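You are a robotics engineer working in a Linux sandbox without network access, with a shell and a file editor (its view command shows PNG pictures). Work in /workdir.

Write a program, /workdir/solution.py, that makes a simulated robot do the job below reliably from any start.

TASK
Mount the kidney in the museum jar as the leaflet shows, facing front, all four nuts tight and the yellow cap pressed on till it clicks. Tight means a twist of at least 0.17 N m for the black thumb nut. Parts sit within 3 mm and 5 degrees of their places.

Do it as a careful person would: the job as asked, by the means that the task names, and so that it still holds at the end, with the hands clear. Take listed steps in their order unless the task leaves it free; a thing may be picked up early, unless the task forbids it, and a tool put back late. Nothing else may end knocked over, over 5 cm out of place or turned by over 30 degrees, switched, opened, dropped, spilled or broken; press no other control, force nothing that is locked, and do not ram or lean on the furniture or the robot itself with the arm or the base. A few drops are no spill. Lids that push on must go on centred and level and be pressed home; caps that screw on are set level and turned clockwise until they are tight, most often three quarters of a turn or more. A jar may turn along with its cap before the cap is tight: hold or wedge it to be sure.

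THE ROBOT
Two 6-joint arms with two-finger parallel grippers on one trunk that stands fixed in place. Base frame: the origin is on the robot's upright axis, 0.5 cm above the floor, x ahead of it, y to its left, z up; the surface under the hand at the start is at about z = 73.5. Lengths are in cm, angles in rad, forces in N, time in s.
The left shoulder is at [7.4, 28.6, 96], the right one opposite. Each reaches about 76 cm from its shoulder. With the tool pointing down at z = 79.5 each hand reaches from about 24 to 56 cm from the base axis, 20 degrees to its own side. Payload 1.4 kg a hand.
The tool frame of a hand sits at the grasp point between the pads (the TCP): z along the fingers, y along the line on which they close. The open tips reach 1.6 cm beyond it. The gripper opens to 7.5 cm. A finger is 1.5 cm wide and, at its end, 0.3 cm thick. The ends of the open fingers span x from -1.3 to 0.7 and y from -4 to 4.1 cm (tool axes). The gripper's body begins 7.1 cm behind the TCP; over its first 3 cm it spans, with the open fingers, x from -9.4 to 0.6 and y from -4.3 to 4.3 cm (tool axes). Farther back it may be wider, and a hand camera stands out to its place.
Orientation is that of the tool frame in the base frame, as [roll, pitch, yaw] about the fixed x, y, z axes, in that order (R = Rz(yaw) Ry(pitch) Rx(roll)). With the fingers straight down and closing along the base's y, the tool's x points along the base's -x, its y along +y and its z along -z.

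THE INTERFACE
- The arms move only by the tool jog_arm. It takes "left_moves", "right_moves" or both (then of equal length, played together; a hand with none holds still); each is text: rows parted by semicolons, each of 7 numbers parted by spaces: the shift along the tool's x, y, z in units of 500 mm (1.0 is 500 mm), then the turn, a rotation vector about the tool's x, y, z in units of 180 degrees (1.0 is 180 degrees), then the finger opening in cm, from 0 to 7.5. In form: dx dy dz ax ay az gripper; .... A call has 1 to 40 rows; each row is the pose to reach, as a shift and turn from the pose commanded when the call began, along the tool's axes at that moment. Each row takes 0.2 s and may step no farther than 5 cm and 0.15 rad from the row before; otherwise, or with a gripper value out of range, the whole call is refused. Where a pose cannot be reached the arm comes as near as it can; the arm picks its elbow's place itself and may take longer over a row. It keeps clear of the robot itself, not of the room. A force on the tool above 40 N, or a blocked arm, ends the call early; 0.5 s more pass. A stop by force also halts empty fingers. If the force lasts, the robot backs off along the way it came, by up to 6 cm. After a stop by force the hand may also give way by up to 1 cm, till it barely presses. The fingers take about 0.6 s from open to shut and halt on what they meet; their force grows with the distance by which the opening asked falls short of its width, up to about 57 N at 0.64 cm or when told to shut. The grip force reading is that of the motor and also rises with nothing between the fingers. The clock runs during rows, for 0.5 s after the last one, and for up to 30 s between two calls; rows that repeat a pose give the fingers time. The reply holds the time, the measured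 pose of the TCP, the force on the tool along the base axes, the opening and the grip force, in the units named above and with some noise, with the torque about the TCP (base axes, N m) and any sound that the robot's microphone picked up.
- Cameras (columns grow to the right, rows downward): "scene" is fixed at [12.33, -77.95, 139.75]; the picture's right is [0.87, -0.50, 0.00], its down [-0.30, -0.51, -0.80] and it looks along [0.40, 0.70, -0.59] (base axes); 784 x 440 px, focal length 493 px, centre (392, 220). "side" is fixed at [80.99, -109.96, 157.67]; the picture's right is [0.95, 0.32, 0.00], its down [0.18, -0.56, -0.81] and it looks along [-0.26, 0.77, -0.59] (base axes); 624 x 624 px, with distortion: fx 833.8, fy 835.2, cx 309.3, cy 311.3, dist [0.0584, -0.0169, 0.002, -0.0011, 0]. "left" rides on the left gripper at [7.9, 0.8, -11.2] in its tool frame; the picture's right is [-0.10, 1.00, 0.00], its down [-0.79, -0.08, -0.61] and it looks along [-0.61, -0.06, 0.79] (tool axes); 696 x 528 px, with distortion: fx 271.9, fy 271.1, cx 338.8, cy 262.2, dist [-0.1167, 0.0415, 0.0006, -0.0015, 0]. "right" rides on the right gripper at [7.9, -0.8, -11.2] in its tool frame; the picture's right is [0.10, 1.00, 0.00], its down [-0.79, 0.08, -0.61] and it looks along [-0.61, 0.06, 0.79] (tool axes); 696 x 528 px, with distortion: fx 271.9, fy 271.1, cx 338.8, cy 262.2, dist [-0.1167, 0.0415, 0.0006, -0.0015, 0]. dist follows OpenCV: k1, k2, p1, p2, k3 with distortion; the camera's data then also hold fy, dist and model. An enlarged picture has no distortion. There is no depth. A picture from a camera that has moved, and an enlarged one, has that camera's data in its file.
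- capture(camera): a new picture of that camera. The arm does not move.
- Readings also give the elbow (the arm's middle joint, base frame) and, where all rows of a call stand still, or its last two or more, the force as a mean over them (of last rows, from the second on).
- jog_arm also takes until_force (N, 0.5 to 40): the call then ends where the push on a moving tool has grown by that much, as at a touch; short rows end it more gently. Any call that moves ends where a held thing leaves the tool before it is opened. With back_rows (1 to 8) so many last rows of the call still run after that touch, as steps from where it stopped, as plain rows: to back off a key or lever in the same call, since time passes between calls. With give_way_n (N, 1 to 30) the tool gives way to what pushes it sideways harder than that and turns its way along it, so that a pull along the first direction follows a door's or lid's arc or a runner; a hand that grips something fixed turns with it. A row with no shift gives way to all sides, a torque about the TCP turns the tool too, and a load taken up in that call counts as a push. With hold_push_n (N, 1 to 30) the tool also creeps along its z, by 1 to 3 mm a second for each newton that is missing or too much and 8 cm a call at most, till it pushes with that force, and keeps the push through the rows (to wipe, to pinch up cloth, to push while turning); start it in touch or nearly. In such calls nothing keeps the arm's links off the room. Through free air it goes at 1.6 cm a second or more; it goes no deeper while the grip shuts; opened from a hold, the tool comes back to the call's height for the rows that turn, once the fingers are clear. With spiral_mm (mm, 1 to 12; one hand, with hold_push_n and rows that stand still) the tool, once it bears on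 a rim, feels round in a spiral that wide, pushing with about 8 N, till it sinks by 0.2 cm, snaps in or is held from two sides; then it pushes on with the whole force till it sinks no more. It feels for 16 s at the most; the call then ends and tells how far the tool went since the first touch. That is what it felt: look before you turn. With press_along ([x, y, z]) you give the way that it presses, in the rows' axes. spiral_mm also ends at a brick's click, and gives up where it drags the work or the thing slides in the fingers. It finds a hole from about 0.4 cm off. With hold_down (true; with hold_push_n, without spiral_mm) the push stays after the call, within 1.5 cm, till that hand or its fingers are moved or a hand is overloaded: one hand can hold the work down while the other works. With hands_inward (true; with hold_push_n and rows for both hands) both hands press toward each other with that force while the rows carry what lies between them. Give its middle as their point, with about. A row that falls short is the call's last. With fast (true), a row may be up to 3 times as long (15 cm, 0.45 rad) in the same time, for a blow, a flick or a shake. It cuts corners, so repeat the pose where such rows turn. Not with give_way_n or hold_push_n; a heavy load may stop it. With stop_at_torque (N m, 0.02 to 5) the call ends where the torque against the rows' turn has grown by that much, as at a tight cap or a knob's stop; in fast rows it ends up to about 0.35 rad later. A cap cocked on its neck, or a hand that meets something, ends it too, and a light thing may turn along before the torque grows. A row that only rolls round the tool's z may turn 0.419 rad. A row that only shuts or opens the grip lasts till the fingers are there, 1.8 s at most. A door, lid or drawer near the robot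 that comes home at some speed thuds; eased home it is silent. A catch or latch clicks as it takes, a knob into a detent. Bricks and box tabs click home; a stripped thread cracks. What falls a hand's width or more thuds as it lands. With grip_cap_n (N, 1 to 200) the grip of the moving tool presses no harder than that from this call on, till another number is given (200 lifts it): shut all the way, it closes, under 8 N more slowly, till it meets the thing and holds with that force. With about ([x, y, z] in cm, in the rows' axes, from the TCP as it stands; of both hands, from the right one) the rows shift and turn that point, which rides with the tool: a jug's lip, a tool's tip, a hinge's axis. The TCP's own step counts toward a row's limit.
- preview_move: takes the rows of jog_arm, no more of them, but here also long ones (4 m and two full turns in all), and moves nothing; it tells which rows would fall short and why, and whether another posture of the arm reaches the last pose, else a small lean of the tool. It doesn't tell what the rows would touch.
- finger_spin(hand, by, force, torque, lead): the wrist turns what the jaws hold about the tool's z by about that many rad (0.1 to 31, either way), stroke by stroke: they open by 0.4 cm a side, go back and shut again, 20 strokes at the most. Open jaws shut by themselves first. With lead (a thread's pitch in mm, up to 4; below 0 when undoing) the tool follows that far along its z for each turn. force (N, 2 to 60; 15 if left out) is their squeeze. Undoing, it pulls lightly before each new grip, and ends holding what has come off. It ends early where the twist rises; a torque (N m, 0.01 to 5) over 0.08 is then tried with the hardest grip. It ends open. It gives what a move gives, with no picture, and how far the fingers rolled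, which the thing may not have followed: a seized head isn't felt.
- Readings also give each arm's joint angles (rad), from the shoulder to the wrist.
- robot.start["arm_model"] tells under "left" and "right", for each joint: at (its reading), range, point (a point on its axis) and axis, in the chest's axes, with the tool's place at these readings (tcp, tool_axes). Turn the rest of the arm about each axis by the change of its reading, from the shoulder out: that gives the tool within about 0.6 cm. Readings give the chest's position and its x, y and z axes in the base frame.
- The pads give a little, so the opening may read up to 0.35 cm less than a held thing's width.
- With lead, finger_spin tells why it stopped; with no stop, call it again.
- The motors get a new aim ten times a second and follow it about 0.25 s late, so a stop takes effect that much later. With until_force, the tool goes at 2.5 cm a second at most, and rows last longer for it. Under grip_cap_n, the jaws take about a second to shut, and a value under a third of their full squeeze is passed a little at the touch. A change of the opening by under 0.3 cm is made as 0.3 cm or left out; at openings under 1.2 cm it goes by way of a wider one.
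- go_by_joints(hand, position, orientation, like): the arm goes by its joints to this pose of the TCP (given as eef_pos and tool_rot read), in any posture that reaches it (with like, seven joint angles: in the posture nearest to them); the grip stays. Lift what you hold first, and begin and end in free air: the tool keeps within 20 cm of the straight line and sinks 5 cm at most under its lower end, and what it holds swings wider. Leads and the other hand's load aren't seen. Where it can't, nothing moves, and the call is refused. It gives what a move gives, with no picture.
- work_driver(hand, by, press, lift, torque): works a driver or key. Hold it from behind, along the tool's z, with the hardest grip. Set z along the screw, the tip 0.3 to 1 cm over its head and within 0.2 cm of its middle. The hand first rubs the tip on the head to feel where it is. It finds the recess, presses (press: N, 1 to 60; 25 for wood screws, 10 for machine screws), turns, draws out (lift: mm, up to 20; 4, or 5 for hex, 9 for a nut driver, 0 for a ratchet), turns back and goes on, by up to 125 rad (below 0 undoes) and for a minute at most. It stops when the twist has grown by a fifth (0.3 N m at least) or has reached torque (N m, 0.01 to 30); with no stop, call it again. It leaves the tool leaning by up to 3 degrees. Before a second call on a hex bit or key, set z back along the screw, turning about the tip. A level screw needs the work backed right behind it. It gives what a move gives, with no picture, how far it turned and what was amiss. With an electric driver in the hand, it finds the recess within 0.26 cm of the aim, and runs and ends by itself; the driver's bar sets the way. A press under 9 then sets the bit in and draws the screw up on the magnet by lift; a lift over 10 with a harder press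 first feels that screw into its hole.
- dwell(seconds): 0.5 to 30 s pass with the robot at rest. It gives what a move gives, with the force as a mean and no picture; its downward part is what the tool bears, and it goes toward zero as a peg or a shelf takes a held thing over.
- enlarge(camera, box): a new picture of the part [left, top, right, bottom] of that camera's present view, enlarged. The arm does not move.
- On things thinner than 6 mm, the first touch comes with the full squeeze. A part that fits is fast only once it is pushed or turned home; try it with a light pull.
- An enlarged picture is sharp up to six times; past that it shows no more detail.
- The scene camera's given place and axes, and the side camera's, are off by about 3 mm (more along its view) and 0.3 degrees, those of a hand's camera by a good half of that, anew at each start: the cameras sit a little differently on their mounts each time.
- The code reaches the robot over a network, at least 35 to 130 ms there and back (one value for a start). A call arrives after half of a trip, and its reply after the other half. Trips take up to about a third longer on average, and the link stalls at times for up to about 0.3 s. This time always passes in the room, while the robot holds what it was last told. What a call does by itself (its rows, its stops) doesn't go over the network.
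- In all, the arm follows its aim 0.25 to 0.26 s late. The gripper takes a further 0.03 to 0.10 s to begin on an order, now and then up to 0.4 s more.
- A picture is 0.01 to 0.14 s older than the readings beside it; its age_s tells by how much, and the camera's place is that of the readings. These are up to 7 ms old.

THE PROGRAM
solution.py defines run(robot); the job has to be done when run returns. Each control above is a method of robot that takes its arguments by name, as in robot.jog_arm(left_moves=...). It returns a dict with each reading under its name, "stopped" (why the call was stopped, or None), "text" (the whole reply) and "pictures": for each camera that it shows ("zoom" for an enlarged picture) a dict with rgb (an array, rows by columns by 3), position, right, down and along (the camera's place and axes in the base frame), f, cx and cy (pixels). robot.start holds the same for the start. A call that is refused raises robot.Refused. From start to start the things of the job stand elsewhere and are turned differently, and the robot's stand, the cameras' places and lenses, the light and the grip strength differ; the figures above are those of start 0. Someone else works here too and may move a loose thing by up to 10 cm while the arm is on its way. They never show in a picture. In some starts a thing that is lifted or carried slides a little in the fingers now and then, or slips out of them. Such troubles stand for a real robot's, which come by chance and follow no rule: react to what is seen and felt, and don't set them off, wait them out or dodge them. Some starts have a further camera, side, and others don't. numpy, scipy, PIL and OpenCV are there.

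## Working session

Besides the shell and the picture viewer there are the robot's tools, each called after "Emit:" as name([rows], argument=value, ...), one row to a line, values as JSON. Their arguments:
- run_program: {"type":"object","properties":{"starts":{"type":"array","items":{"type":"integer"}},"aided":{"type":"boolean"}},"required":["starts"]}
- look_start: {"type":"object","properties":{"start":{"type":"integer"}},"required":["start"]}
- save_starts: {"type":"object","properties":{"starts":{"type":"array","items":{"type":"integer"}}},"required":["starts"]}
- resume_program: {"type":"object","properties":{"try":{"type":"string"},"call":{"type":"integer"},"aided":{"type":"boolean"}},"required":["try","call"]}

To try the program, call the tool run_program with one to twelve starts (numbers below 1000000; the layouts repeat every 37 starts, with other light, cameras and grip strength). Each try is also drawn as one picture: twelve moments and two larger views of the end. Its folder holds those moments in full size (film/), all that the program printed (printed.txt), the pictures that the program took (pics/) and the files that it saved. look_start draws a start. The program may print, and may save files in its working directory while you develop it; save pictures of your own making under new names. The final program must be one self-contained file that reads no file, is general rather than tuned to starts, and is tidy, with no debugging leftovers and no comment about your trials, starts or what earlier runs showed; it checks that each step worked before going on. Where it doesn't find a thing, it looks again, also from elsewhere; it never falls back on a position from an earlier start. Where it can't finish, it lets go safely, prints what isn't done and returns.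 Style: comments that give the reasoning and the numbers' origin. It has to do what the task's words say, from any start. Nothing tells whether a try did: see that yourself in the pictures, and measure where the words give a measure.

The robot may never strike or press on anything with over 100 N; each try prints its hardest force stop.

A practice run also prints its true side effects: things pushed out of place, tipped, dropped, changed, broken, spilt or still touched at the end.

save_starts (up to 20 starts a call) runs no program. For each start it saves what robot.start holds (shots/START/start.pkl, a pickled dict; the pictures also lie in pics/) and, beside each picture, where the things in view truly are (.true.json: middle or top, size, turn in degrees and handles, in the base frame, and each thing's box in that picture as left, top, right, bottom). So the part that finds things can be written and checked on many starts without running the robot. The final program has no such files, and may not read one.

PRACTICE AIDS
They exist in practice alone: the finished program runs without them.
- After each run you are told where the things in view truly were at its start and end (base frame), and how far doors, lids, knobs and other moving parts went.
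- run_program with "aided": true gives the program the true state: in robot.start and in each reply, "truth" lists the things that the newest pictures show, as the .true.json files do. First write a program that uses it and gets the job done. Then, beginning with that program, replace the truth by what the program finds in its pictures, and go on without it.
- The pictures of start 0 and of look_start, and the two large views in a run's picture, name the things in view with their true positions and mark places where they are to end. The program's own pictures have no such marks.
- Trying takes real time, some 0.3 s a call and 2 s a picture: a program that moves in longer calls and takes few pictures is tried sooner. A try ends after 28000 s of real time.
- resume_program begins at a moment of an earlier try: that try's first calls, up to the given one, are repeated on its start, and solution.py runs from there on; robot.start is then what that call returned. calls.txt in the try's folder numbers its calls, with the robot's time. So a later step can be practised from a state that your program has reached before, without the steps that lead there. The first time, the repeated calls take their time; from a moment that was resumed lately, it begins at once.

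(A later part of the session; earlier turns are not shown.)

```bash
cd /workdir && cat p/8_job.py p/9_dev.py t10.py t11.py mk fin
```

```text
# ---------------------------------------------------------------------------
# The job.
# ---------------------------------------------------------------------------

class Job(Gatherer):
    NUT_GRIP = 1.1         # the pads' height on a nut: the fingertips then clear the lid by 3 mm
    NUT_OPENING = 3.6
    # A nut is tight from 0.17 N m. Friction and noise add up to 0.08 to the reading; the jar turns along at 0.6.
    TIGHT, AMPLY_TIGHT = 0.27, 0.33

    def __init__(self, robot):
        super().__init__(robot)
        self.snapped = False

    # -- How each part is held and where it goes ------------------------------

    def sheet_fitting(self, sheet):
        """By the top edge, where the hand keeps clear of the kidney and of the jar's studs. There is no
        room to open the fingers inside the jar, so the sheet slides the last bit down its groove alone."""
        x, heading, lean = grid((-4.3, -3.3, -1.5, 1.5, 3.3, 4.3), (0, np.pi), np.arange(30, 88, 3) * DEG).T
        grips, hand = shift(x, 0, SHEET_HEIGHT - 0.45) @ leaning(heading, lean), hand_balls(1.1)
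        seat, free = shift(0, REAR_GROOVE if sheet is self.plate else FRONT_GROOVE, JAR_FLOOR), 2.0
        tools = shift(z=free) @ seat @ grips
        room = np.minimum(box_distance(apply(tools, hand[:, :3]), self.jar.shape.boxes),
                          box_distance(apply(grips, hand[:, :3]), sheet.shape.boxes)) - hand[:, 3]
        room = np.c_[room, hand_shape(1.1).distance(apply(inv(tools), self.jar.shape.points)) + 0.1]
        return Fitting([sheet], grips[room.min(1) > 0.1], 0.45, 50, seat[None], grid(both(5.1), [0], [0]),
                       FLANGE_TOP - JAR_FLOOR, free, spots=((-2, 0, SHEET_HEIGHT), (2, 0, SHEET_HEIGHT)))

    def gasket_fitting(self):
        """Across the middle of a long side. On its rest the fingertips can reach past it."""
        y, heading, lean = grid(both(4.05), [0, np.pi], np.arange(15, 56, 2.5) * DEG).T
        under = (self.gasket.pose @ shift(0, y) - self.table.pose)[:, 2, 3]
        z = np.clip(PAD_HEIGHT - under, GASKET_THICKNESS, PAD_HEIGHT - 0.08)
        return Fitting([self.gasket], shift(0, y, z) @ leaning(heading, lean), 2.5, 15,
                       shift(z=FLANGE_TOP) @ turn("z", [0, np.pi]), np.c_[STUDS, np.zeros(4)], STUD_TOP - FLANGE_TOP,
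                       0.3, spots=tuple(grid(both(4.3), both(4.05), [GASKET_THICKNESS])))

    def lid_fitting(self):
        """By the neck; where that is hard to get at, by its top and with the very fingertips."""
        z = FLANGE_TOP + GASKET_THICKNESS
        fitting = Fitting([self.lid], round_grips(1.9), 2.0, 45,
                          shift(z=z) @ turn("z", [0, np.pi]), np.c_[STUDS, np.zeros(4)], STUD_TOP - z, 0)
        return fitting if self.best_grip(fitting)[0] > self.EASY else replace(fitting, grips=round_grips(2.3, 0.3, 2))

    def nut_fitting(self, stud):
        loose = [nut for nut in self.nuts if nut.placed and nut.parent is not self.jar]
        return Fitting(loose, round_grips(1.0), NUT_WIDTH, 30, shift(*stud, LID_TOP) @ ANY_TURN, np.zeros((1, 3)),
                       STUD_TOP - LID_TOP, THREAD_START, THREAD_START)

    def cap_fitting(self):
        seat = shift(*self.lid.value[:2, 3], LID_TOP - LID_THICKNESS + NECK_TOP - CAP_DEPTH)
        return Fitting([self.cap], round_grips(1.0), CAP_WIDTH, 15, seat @ ANY_TURN, np.zeros((1, 3)),
                       CAP_DEPTH, 0.3, CAP_SNAP)

    # -- Making the work reachable ---------------------------------------------

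    def nearer_arm(self, thing):
        return min(self.arms, key=lambda arm: norm((arm.shoulder.pose - thing.pose)[:3, 3]))

    def turn_jar_for_sheets(self):
        """Turn the jar so that the sheets go in with ease. Those out of reach yet can be had in any grip,
        by turning the holder."""
        tasks = []
        for sheet in self.family(self.holder)[1:]:
            fitting = self.sheet_fitting(sheet)
            ease, arm, _, _ = self.best_grip(fitting)
            if ease > self.EASY:
                easy = self.ease_of_taking(arm, sheet, fitting) > self.EASY
                tasks.append((arm, replace(fitting, grips=fitting.grips[easy])))
            else:
                tasks.append((self.nearer_arm(sheet), fitting))

        def ease_at(poses):
            return np.min([self.ease_at_jar(*task, poses, self.holder.pose).max(-1) for task in tasks], 0)
        if ease_at(self.jar.pose) < self.EASY:
            self.bring_in_reach(self.jar, ease_at, 0, 40)

    def turn_holder(self):
        """Turn the holder so that the nearer arm can take its sheets with grips that also do at the jar."""
        arm = self.nearer_arm(self.holder)
        fittings = [self.sheet_fitting(sheet) for sheet in self.family(self.holder)[1:]]

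        def ease_of(fitting, poses):
            tools = shift(z=[[0], [self.RISE]]) @ fitting.things[0].value @ fitting.grips
            taking = arm.solve(poses[..., None, None, :, :] @ tools)[1].min(-2)
            return np.minimum(taking, self.ease_at_jar(arm, fitting, self.jar.pose, poses) + 0.5).max(-1)
        self.bring_in_reach(self.holder, lambda poses: np.min([ease_of(f, poses) for f in fittings], 0), 8, 84)

    def draw_lid(self, inward):
        """Where the lid's neck lies too far out, draw it 3 cm nearer. The fingertips would slide on its
        glass, so the hand is rolled a little and hooks the corner of one into the nearest hole."""
        holes = np.c_[STUDS, np.full(4, LID_THICKNESS)]
        opening, corner = 3.0, (0.45, -1.62, 1.6)
        grips = round_grips(0) @ shift(*PAD) @ turn("z", 12 * DEG) @ inv(shift(*corner))
        arm, tool = self.point_at(self.lid, holes[np.argmax(apply(self.lid.pose, holes) @ inward)], grips, opening, 4)
        for way in np.arange(-0.3, 3.1, 0.3):
            arm.kick(shift(*way * inward) @ tool, np.clip(2 * way, 0, 2) * inward - [0, 0, 3])
            log('draw', way, (arm.pose - tool)[:3, 3], arm.force)
        self.lid.value = shift(*(arm.pose - tool)[:2, 3] / 2) @ self.lid.value
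        self.lid.may_slide(1.2)
        self.withdraw(arm)
        self.confirm([self.lid], self.eyes(arm))

    # -- The steps. Each can be begun anew after a mishap. -----------------------

    def find_fingers(self):
        for arm in self.arms:
            arm.find_fingers()

    def find_all(self):
        """Find what stands on the table. Where someone else has moved a thing, that is its place from now on."""
        before = {thing: thing.pose for thing in self.homes if thing is not self.sliding}
        things = [self.gasket, self.holder, self.jar, self.lid]
        # A fallen lid may cover the small parts, so they aren't checked again before it is on.
        things += [thing for thing in (self.cap, *self.nuts) if not thing.placed or self.lid.parent is self.jar]
        self.survey([thing for thing in things if thing.parent is self.table or not thing.placed])
        for thing in self.holder, self.jar:
            if thing not in self.homes or thing in before and norm((thing.pose - before[thing])[:2, 3]) > 2.5:
                self.homes[thing] = thing.pose
        self.sliding = None

    def on_seat(self, fitting):
        """The part that is on that seat or over it, if any."""
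        name, place = (fitting.things + self.nuts)[0].name, fitting.seats[0][:2, 3]
        return next((t for t in self.family(self.jar) if t.name == name and norm(t.value[:2, 3] - place) < 1.5), None)

    def sits(self, thing, fitting):
        """Grooves, studs and neck guide a part that is down to well within 3 mm; one that has missed them
        or is cocked stands high."""
        step = min((gap(seat, thing.value) for seat in fitting.seats), key=lambda step: abs(step[5]))
        return norm(step[:2]) < 0.5 and step[2] < fitting.rest + 0.15 and (thing.round or norm(step[3:]) < 4 * DEG)

    def fit(self, fitting):
        """Bring a part to its seat, unless one is there already, and check that it sits. One that
        doesn't is pushed down lightly, or taken and put on anew where it has no spot for that."""
        thing = self.on_seat(fitting)
        if not thing and fitting.things[0].round:
            self.set_upright(fitting)
        if not thing or not (self.sits(thing, fitting) or fitting.spots):
            arm = next((arm for arm in self.arms if arm.held), None)
            arm = arm or self.fetch(replace(fitting, things=[thing]) if thing else fitting)
            thing = arm.held
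            self.place(arm, fitting)
        elif not self.sits(thing, fitting):
            self.press(thing, fitting, max(fitting.spots, key=lambda spot: apply(thing.pose, [spot])[0, 2]), 4)
        if not self.sits(thing, fitting):
            raise Trouble(f"the {thing.name} doesn't sit right")
        return thing

    def fit_sheet(self, sheet):
        fitting = self.sheet_fitting(sheet)
        if not sheet.known or sheet.parent is self.table:
            self.find_sheet(sheet, fitting.seats[0])
        if sheet.parent is self.table or self.makeshift:
            self.regain(fitting)
        if sheet.parent is self.holder and self.best_grip(fitting)[0] < self.EASY:
            self.turn_jar_for_sheets()
            if self.best_grip(fitting)[0] < self.EASY:
                self.turn_holder()
        self.fit(fitting)
        sheet.tracked = False      # in its groove it can't move, and it shows badly through the glass

    def fit_gasket(self):
        self.lay_anew(self.gasket_fitting())
        self.fit(self.gasket_fitting())

    def fit_lid(self):
        arm, grips = self.nearer_arm(self.lid), self.lid_fitting().grips
        for _ in range(3):
            ease = self.comfort(arm, self.lid.pose @ grips, ignoring=self.things, spare=0.1)
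            if self.lid.parent is self.table and ease.max() < 1.0:
                self.draw_lid(np.r_[unit((arm.shoulder.pose - self.lid.pose)[:2, 3]), 0])
        self.lay_anew(self.lid_fitting())
        self.fit(self.lid_fitting())

    def round_nut(self, nut, headings, lean):
        return shift(*nut.pose[:3, 3] + [0, 0, self.NUT_GRIP]) @ leaning(headings, lean)

    def plan_stroke(self, nut):
        """The wrists can't point straight down at the jar's top. A hand turns a nut by swinging round it,
        leaning; this finds the arm, lean and clockwise headings of the longest such stroke. It is made
        blind, so unless it gets very short it keeps 2 cm from the full reach, where the readings run off."""
        headings = np.arange(168, -169, -8) * DEG
        raised = shift(z=LID_TOP + THREAD_START - nut.value[2, 3])
        options = []
        for arm in self.arms:
            for lean in np.arange(20, 57, 4) * DEG:
                poses = raised @ self.round_nut(nut, headings, lean)
                ease = self.comfort(arm, poses, self.NUT_OPENING, [nut], THREAD_START)
                reach = inverse(inv(arm.shoulder.pose) @ poses)[1]
                for spare, enough in (2, np.inf), (1.1, 7):
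                    runs = np.split(headings, np.flatnonzero(np.r_[True, ((ease < 0.5) | (reach < spare))[1:]]))
                    stroke = max(runs, key=len)[1:]
                    options.append((min(len(stroke), enough) + spare - 4 * abs(lean - 35 * DEG), arm, lean, stroke))
        _, arm, lean, headings = max(options, key=lambda option: option[0])
        if len(headings) < 4:
            raise Trouble("neither hand can turn the nut")
        return arm, lean, headings

    def gap_under(self, nut, arm):
        """By sight, how far a nut still is from the lid."""
        around = apply(nut.pose, grid(both(3), both(3), (-1.5, 2)))
        self.confirm([nut], self.eyes(arm), around)
        log('gap %.3f' % (nut.value[2, 3] - LID_TOP))
        return nut.value[2, 3] - LID_TOP

    def swing_back(self, arm, postures):
        """Open the fingers and go back to the first of a stroke's postures. The robot may stop once
        for a wrist that is still wound up, and once where a finger that touches the nut comes free."""
        for _ in range(3):
            with suppress(Trouble):
                arm.fingers(self.NUT_OPENING)
                return arm.follow(postures[norm(postures - arm.q).argmin()::-1], 7)
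        raise Trouble("the fingers don't come free of the nut")

    def run_down(self, nut, arm, lean, headings):
        """Turn a nut down to the lid with a grip so light that the fingers slip when it gets there."""
        force, idle = 14, 0
        per_stroke = PITCH * np.ptp(headings) / (2 * np.pi)
        left = self.gap_under(nut, arm)
        while left > 0.015:
            count = int(np.clip(left / per_stroke, 1, 6))
            nut.value = shift(z=-min(left, count * per_stroke) / 2) @ nut.value
            nut.loosen([0.01, 0.01, count * per_stroke / 2, 0.01, 0.01, 0])
            for _ in range(count):
                poses = self.round_nut(nut, headings, lean)
                postures = arm.solve(poses)[0]
                arm.settle(poses[0], within=0.15, tries=3)
                self.pinch(arm, nut, NUT_WIDTH, force)
                with suppress(Slipped):
                    arm.follow(postures, 7)
                self.swing_back(arm, postures)
            before, left = left, self.gap_under(nut, arm)
            if before - left < 0.4 * count * per_stroke:
                if left < 0.04:
                    return
                force, idle = force + 8, idle + 1
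                if idle == 4:
                    raise Trouble("the nut doesn't go down its thread")

    def twist(self, arm, postures):
        """Turn a gripped nut in small steps, and return the most twist that lasted for three of them. It
        shows in the torque reading and, at 9 N m a rad, in how far the soft wrist stays behind its command."""
        twists, most = [0, 0], 0
        with suppress(Slipped):
            for posture in postures[1:]:
                aim = posture + arm.trim
                arm.play([(arm.told + aim) / 2] + [aim] * 4)
                twists.append(min(arm.torque[2], 9 * (jacobian(arm.q) @ (arm.q - posture))[5]))
                log('twist %.2f' % twists[-1], arm.torque[2], arm.width)
                most = max(most, np.mean(twists[-3:]))
                if most > self.AMPLY_TIGHT:
                    break
        return most

    def tighten(self, nut, arm, lean, headings):
        """With the hardest grip, turn on till the nut is tight, by a full turn at most."""
        for _ in range(int(2 * np.pi / np.ptp(headings)) + 1):
            poses, before = self.round_nut(nut, headings, lean), self.jar.pose
            postures = arm.solve(poses)[0]
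            arm.settle(poses[0], within=0.12)
            self.pinch(arm, nut, NUT_WIDTH, 200)
            twist = self.twist(arm, postures)
            self.swing_back(arm, postures)
            self.jar.may_slide(0.15)
            nut.loosen([0, 0, 0.02, 0, 0, 0])
            left = self.gap_under(nut, arm)
            if twist > self.TIGHT:
                if left > 0.06:
                    raise Trouble("the nut jams above the lid")
                return
            if abs(gap(before, self.jar.pose)[5]) > 5 * DEG:
                raise Trouble("the jar turns along with the nut")
        raise Trouble("the nut doesn't get tight")

    def fit_nut(self, stud):
        nut = self.fit(self.nut_fitting(stud))
        arm, lean, headings = self.plan_stroke(nut)
        log('stroke', arm.side, lean / DEG, headings[[0, -1]] / DEG)
        poses = self.round_nut(nut, headings, lean)
        arm.fingers(self.NUT_OPENING)
        self.travel(arm, shift(z=2) @ poses[len(poses) // 2], poses)
        self.gap_under(nut, arm)
        poses = self.round_nut(nut, headings[len(headings) // 2::-1], lean)
        arm.settle(shift(z=1.3) @ poses[0], within=0.15)
        arm.glide(poses[0])
        arm.follow(arm.solve(poses)[0])
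        self.run_down(nut, arm, lean, headings)
        self.tighten(nut, arm, lean, headings)
        self.withdraw(arm)

    def fit_cap(self):
        fitting = self.cap_fitting()
        self.fit(fitting)
        self.snapped = self.snapped or self.press(self.cap, fitting, (0, 0, CAP_HEIGHT), 36)      # it takes up to 25 N
        if not self.snapped and self.offset(self.cap, fitting.seats[0])[2] > 0.3 * CAP_SNAP:
            raise Trouble("the cap hasn't clicked home")

    def finish(self):
        for arm in self.arms:
            self.park(arm)

    def steps(self):
        yield "finding the fingertips", self.find_fingers
        yield "finding the parts", self.find_all
        yield "the blue plate in the rear groove", lambda: self.fit_sheet(self.plate)
        yield "the kidney mount in the front groove", lambda: self.fit_sheet(self.mount)
        yield "putting the holder back", lambda: self.put_back(self.holder)
        yield "the gasket on the jar", self.fit_gasket
        yield "the lid on the gasket", self.fit_lid
        for number, stud in enumerate(STUDS, 1):
            yield f"nut {number} on and tight", lambda stud=stud: self.fit_nut(stud)
        yield "the cap pressed on", self.fit_cap
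        yield "clearing the hands", self.finish

    # -- Mishaps -----------------------------------------------------------------

    def trace(self, thing, arm):
        """Look whether a part that has slipped out has dropped onto its seat. A sheet in the jar
        shows too badly for that from here."""
        self.fell_at, self.makeshift, thing.placed = thing.pose[:2, 3], False, False
        self.upset |= {thing, self.cap, *self.nuts}
        for parent, T in self.landings * (thing not in (self.plate, self.mount)):
            if parent is self.jar and norm((parent.pose @ T)[:2, 3] - self.fell_at) < 2:
                saved = self.belief.save()
                thing.put(parent, T, self.slip(thing))
                if found(self.look(self.eyes(arm), self.group(thing))[thing]):
                    return
                self.belief.restore(saved)

    def set_upright(self, fitting):
        for arm in self.arms:
            if arm.held and self.landings[0][1][2, 2] < 0.99:      # a mishap came while it was being turned over
                self.set_down(arm)
        for thing in fitting.things:
            for _ in range(5):
                if thing.parent is self.table and thing.value[2, 2] < 0.9:
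                    self.tip_up(thing, fitting)

    def recover(self):
        """Get the hands out from among the things, and find out anew where everything is."""
        self.on_reply(self.robot.dwell(seconds=1.5))
        self.upset.add(self.gasket)
        for arm in self.arms:
            thing = arm.held
            if thing and arm.width < 0.08:
                arm.held = None
                arm.fingers(4.5)
                self.trace(thing, arm)
            elif thing:
                thing.loosen(2 * self.slip(thing))
            elif arm.opening < arm.width - 0.1:
                arm.fingers(min(arm.width + 1.2, 7.5))
            for _ in range(4):
                if self.room(arm, arm.q, ignoring=[self.other(arm)]) < 1.5:
                    self.withdraw(arm)
        self.find_all()

    def attempt(self, step):
        """Do a step, beginning it anew after a mishap. Tells whether it got done."""
        for tries in range(5):
            try:
                if tries:
                    self.recover()
                step()
                return True
            except (Trouble, self.robot.Refused) as trouble:
                print(f"Mishap: {trouble}")
        return False

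    def give_up(self):
        for action in self.set_down, self.park:
            for arm in self.arms:
                try:
                    action(arm)
                except (Trouble, self.robot.Refused) as trouble:
                    print(f"Mishap: {trouble}")


def run(robot):
    job = Job(robot)
    steps = list(job.steps())
    for done, (_, step) in enumerate(steps):
        if not job.attempt(step):
            job.give_up()
            print("Not done: " + "; ".join(name for name, _ in steps[done:]))
            return
    print("The kidney is mounted and the jar is closed.")


# ===== development harness (not part of the final program) =====
import resource, time, pickle, sys, traceback, json
np.set_printoptions(precision=2, suppress=True, linewidth=200)
DEV = dict(calls=0, pics=0, t0=time.time(), n=0, bench=None, truth={}, clock=0, save=True)
LOGF = open('log.txt', 'a')


def log(*a):
    print('[%d %.0fs]' % (DEV['calls'], time.time() - DEV['t0']), *a, file=LOGF, flush=True)


def short(T):
    e = Rotation.from_matrix(T[:3, :3]).as_euler('xyz') / DEG
    return '(%.2f %.2f %.2f | %.1f %.1f %.1f)' % (*T[:3, 3], *e)


class Spy:
    def __init__(s, robot, start=None):
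        s.r = robot; s.start = start or robot.start; s.Refused = getattr(robot, 'Refused', None)

    def __getattr__(s, name):
        f = getattr(s.r, name)

        def g(**kw):
            DEV['calls'] += 1
            r = f(**kw)
            DEV['clock'] = r.get('clock', DEV['clock'])
            if 'left_width' in r: DEV['last'] = r
            if name in ('enlarge', 'capture'): DEV['pics'] += 1
            if r.get('truth'): DEV['truth'] = r['truth']
            extra = [l for l in r['text'].split('\n') if l and not l.startswith(('clock', 'left_', 'right_', 'chest', 'left joints allow', 'right joints allow'))]
            if r['stopped'] or (extra and name not in ('enlarge', 'capture')): log('  <', name, r['stopped'], extra)
            return r
        return g


_observe = Belief.observe


def observe(self, views, things):
    before = {t: t.value for t in things}; t0 = time.time()
    if isinstance(things[0], Tool):
        fits = _observe(self, views, things); log('fingers', list(fits.values()), views[0].camera.value[:3, 3]); return fits
    if DEV['save']:
        pickle.dump((state(DEV['bench']), [pack(v) for v in views], [self.frames.index(t) for t in things]), open('s%03d.pkl' % (DEV['n'] + 1), 'wb'))
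    fits = _observe(self, views, things)
    t1 = time.time() - t0; DEV['n'] += 1; per = []
    for v in views:
        im = v.rgb[:, :, ::-1].copy(); s = []
        for t in things:
            o = Outline(v, t)
            if len(o.points) >= 12:
                o.search(10); m = o.matches(); s.append('%.2f' % (m @ o.weight / o.weight.sum()))
                for p, k in zip(o.pixels, m): cv2.circle(im, tuple(int(x * 8) for x in p), 7, (0, 255, 0) if k > .4 else (255, 0, 255), -1, cv2.LINE_AA, 3)
            else: s.append('-')
        per.append(v.camera.name[0] + ':' + '/'.join(s))
        if DEV['save']: cv2.imwrite('o%03d_%s.jpg' % (DEV['n'], v.camera.name[0]), im, [cv2.IMWRITE_JPEG_QUALITY, 88])
    log('o%03d' % DEV['n'], '%.1fs' % t1, ' '.join(per), '; '.join('%s %s d%.2f' % (t.name[:6], short(t.value), norm(gap(before[t], t.value)[:3])) for t in things))
    return fits


Belief.observe = observe
_trouble = Trouble.__init__


def trouble_init(s, *a):
    Exception.__init__(s, *a); log('TROUBLE', *a)


Trouble.__init__ = trouble_init


def pack(v):
    return dict(cam=v.camera.name, f=v.f, cx=v.centre[0] + .5, cy=v.centre[1] + .5, jpg=cv2.imencode('.jpg', v.rgb[:, :, ::-1], [cv2.IMWRITE_JPEG_QUALITY, 96, cv2.IMWRITE_JPEG_SAMPLING_FACTOR, cv2.IMWRITE_JPEG_SAMPLING_FACTOR_444])[1])


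_bench = Bench.__init__


def bench_init(s, robot):
    _bench(s, robot if isinstance(robot, Spy) else Spy(robot)); DEV['bench'] = s; DEV['last'] = robot.start


Bench.__init__ = bench_init
_guesses = guesses


def guesses(views, kind, table, centre):
    DEV['g'] = DEV.get('g', 0) + 1; t0 = time.time()
    if DEV['save']: pickle.dump((state(DEV['bench']), [pack(v) for v in views], kind), open('g%02d_%s.pkl' % (DEV['g'], kind), 'wb'))
    r = _guesses(views, kind, table, centre)
    log('guess %.1fs' % (time.time() - t0), kind, ' '.join('%s(%.0f %.0f %.2f)' % (c.name[0], *p[:2], s) for c, p, y, s in r[:7]))
    return r


def checkpoint(b, name):
    pickle.dump(state(b), open('cp_%s.pkl' % name, 'wb')); log('CHECKPOINT', name)


def state(b):
    F = b.belief.frames; ix = lambda f: None if f is None else F.index(f)
    st = dict(tracked=[t.tracked for t in b.things], calls=DEV['calls'], n=DEV['n'], cov=b.belief.covariance, frames=[(f.value, ix(f.parent), f.placed) for f in F],
              arms=[(a.told, a.trim, a.opening, ix(a.held), a.tool.slack) for a in b.arms],
              start={k: ({c: {**p, 'rgb': np.zeros(p['rgb'].shape[:2] + (0,))} for c, p in v.items()} if k == 'pictures' else v) for k, v in b.robot.start.items()},
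              last={k: v for k, v in DEV['last'].items() if k != 'pictures'},
              homes={ix(t): T for t, T in getattr(b, 'homes', {}).items()})
    return st


def revive(robot, st):
    if isinstance(st, str): st = pickle.load(open(st, 'rb'))
    b = [c for c in (globals().get("Job"), globals().get("Handler"), Bench) if c][0](Spy(robot, st['start'])); F = b.belief.frames
    b.on_reply(st['last']); DEV['last'] = st['last']
    b.belief.covariance = st['cov']
    for f, (v, p, k) in zip(F, st['frames']): f.value, f.parent, f.placed = v, None if p is None else F[p], k
    for a, (told, trim, o, h, q) in zip(b.arms, st['arms']): a.told, a.trim, a.opening, a.held, a.tool.slack = told, trim, o, None if h is None else F[h], q if np.ndim(q) == 0 else 0
    b.homes = {F[i]: T for i, T in st['homes'].items()}
    DEV['calls'], DEV['n'] = st['calls'], st['n']
    for t, k in zip(b.things, st.get('tracked', [])): t.tracked = k
    return b



_attempt = Job.attempt


def attempt(s, step):
    DEV['step'] = DEV.get('step', -1) + 1
    log('===== STEP', DEV['step'], list(s.steps())[DEV['step']][0], 'clock', DEV['clock'], 'MB', resource.getrusage(resource.RUSAGE_SELF).ru_maxrss // 1024)
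    if DEV['step'] > 1: checkpoint(s, '%02d' % DEV['step'])
    return _attempt(s, step)


Job.attempt = attempt


def part(robot, first, last, cp=None):
    b = revive(robot, cp) if cp else Job(robot); DEV['step'] = first - 1
    for name, step in list(b.steps())[first:last + 1]:
        if not b.attempt(step): print('FAILED', name); break
    else: checkpoint(b, '%02d' % (last + 1))
    return b

MOUNT_SHARE = 0.55
import warnings; warnings.simplefilter('ignore')
_follow = Arm.follow
RNG = np.random.default_rng(int(time.time() * 1000) % 100000)
DROPPED = {'blue plate' if RNG.random() < MOUNT_SHARE else 'kidney mount'}
def follow(s, corners, pace=4.0):
    if not LATE and s.held and pace == 2.5 and s.held.name not in DROPPED and s.held.name != 'gasket':
        DROPPED.add(s.held.name)
        c = np.vstack([s.q, np.atleast_2d(corners)])
        fine = np.vstack([np.linspace(a, b, 40) for a, b in zip(c, c[1:])]); P = forward(fine)[:, :3, 3]
        along = np.r_[0, np.cumsum(norm(np.diff(P, axis=0)))]; d = RNG.uniform(2, along[-1] + 8)
        _follow(s, fine[along < d][::3], pace)
        print('drop', s.held.name, round(d), round(along[-1]))
        s.fingers(s.width + 1.2); s.fingers(0, 20); checkpoint(DEV['bench'], 'drop')
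        raise Slipped('test drop')
    return _follow(s, corners, pace)
Arm.follow = follow
_kick = Arm.kick
LATE = RNG.random() < 0.25
def kick(s, T, force=(0, 0, 0)):
    b = DEV['bench']
    if s.held and s.held.name not in DROPPED and norm((s.held.pose - b.jar.pose)[:3, 3]) < 11:
        DROPPED.add(s.held.name); print('late drop', s.held.name)
        s.fingers(s.width + 0.65); s.fingers(0, 20); raise Slipped('test drop')
    return _kick(s, T, force)
Arm.kick = kick
_raise = Job.regain
def regain(s, f):
    checkpoint(s, 'raise%d' % DEV['calls']); return _raise(s, f)
Job.regain = regain
def run(robot):
    part(robot, 0, 4)
import warnings; warnings.simplefilter('ignore')
def run(robot):
    b = revive(robot, '/workdir/runs/070_start141/cp_raise239.pkl'); b.fell_at = b.mount.pose[:2, 3]; DEV['step'] = 2
    for name, step in list(b.steps())[3:6]:
        if not b.attempt(step): print('FAILED', name); break
#!/bin/bash
cat /workdir/p/[1-9]*.py $1 > /workdir/solution.py
#!/bin/bash
cat p/[1-8]*.py | grep -v '^ *log(' > ${1:-solution.py}
```

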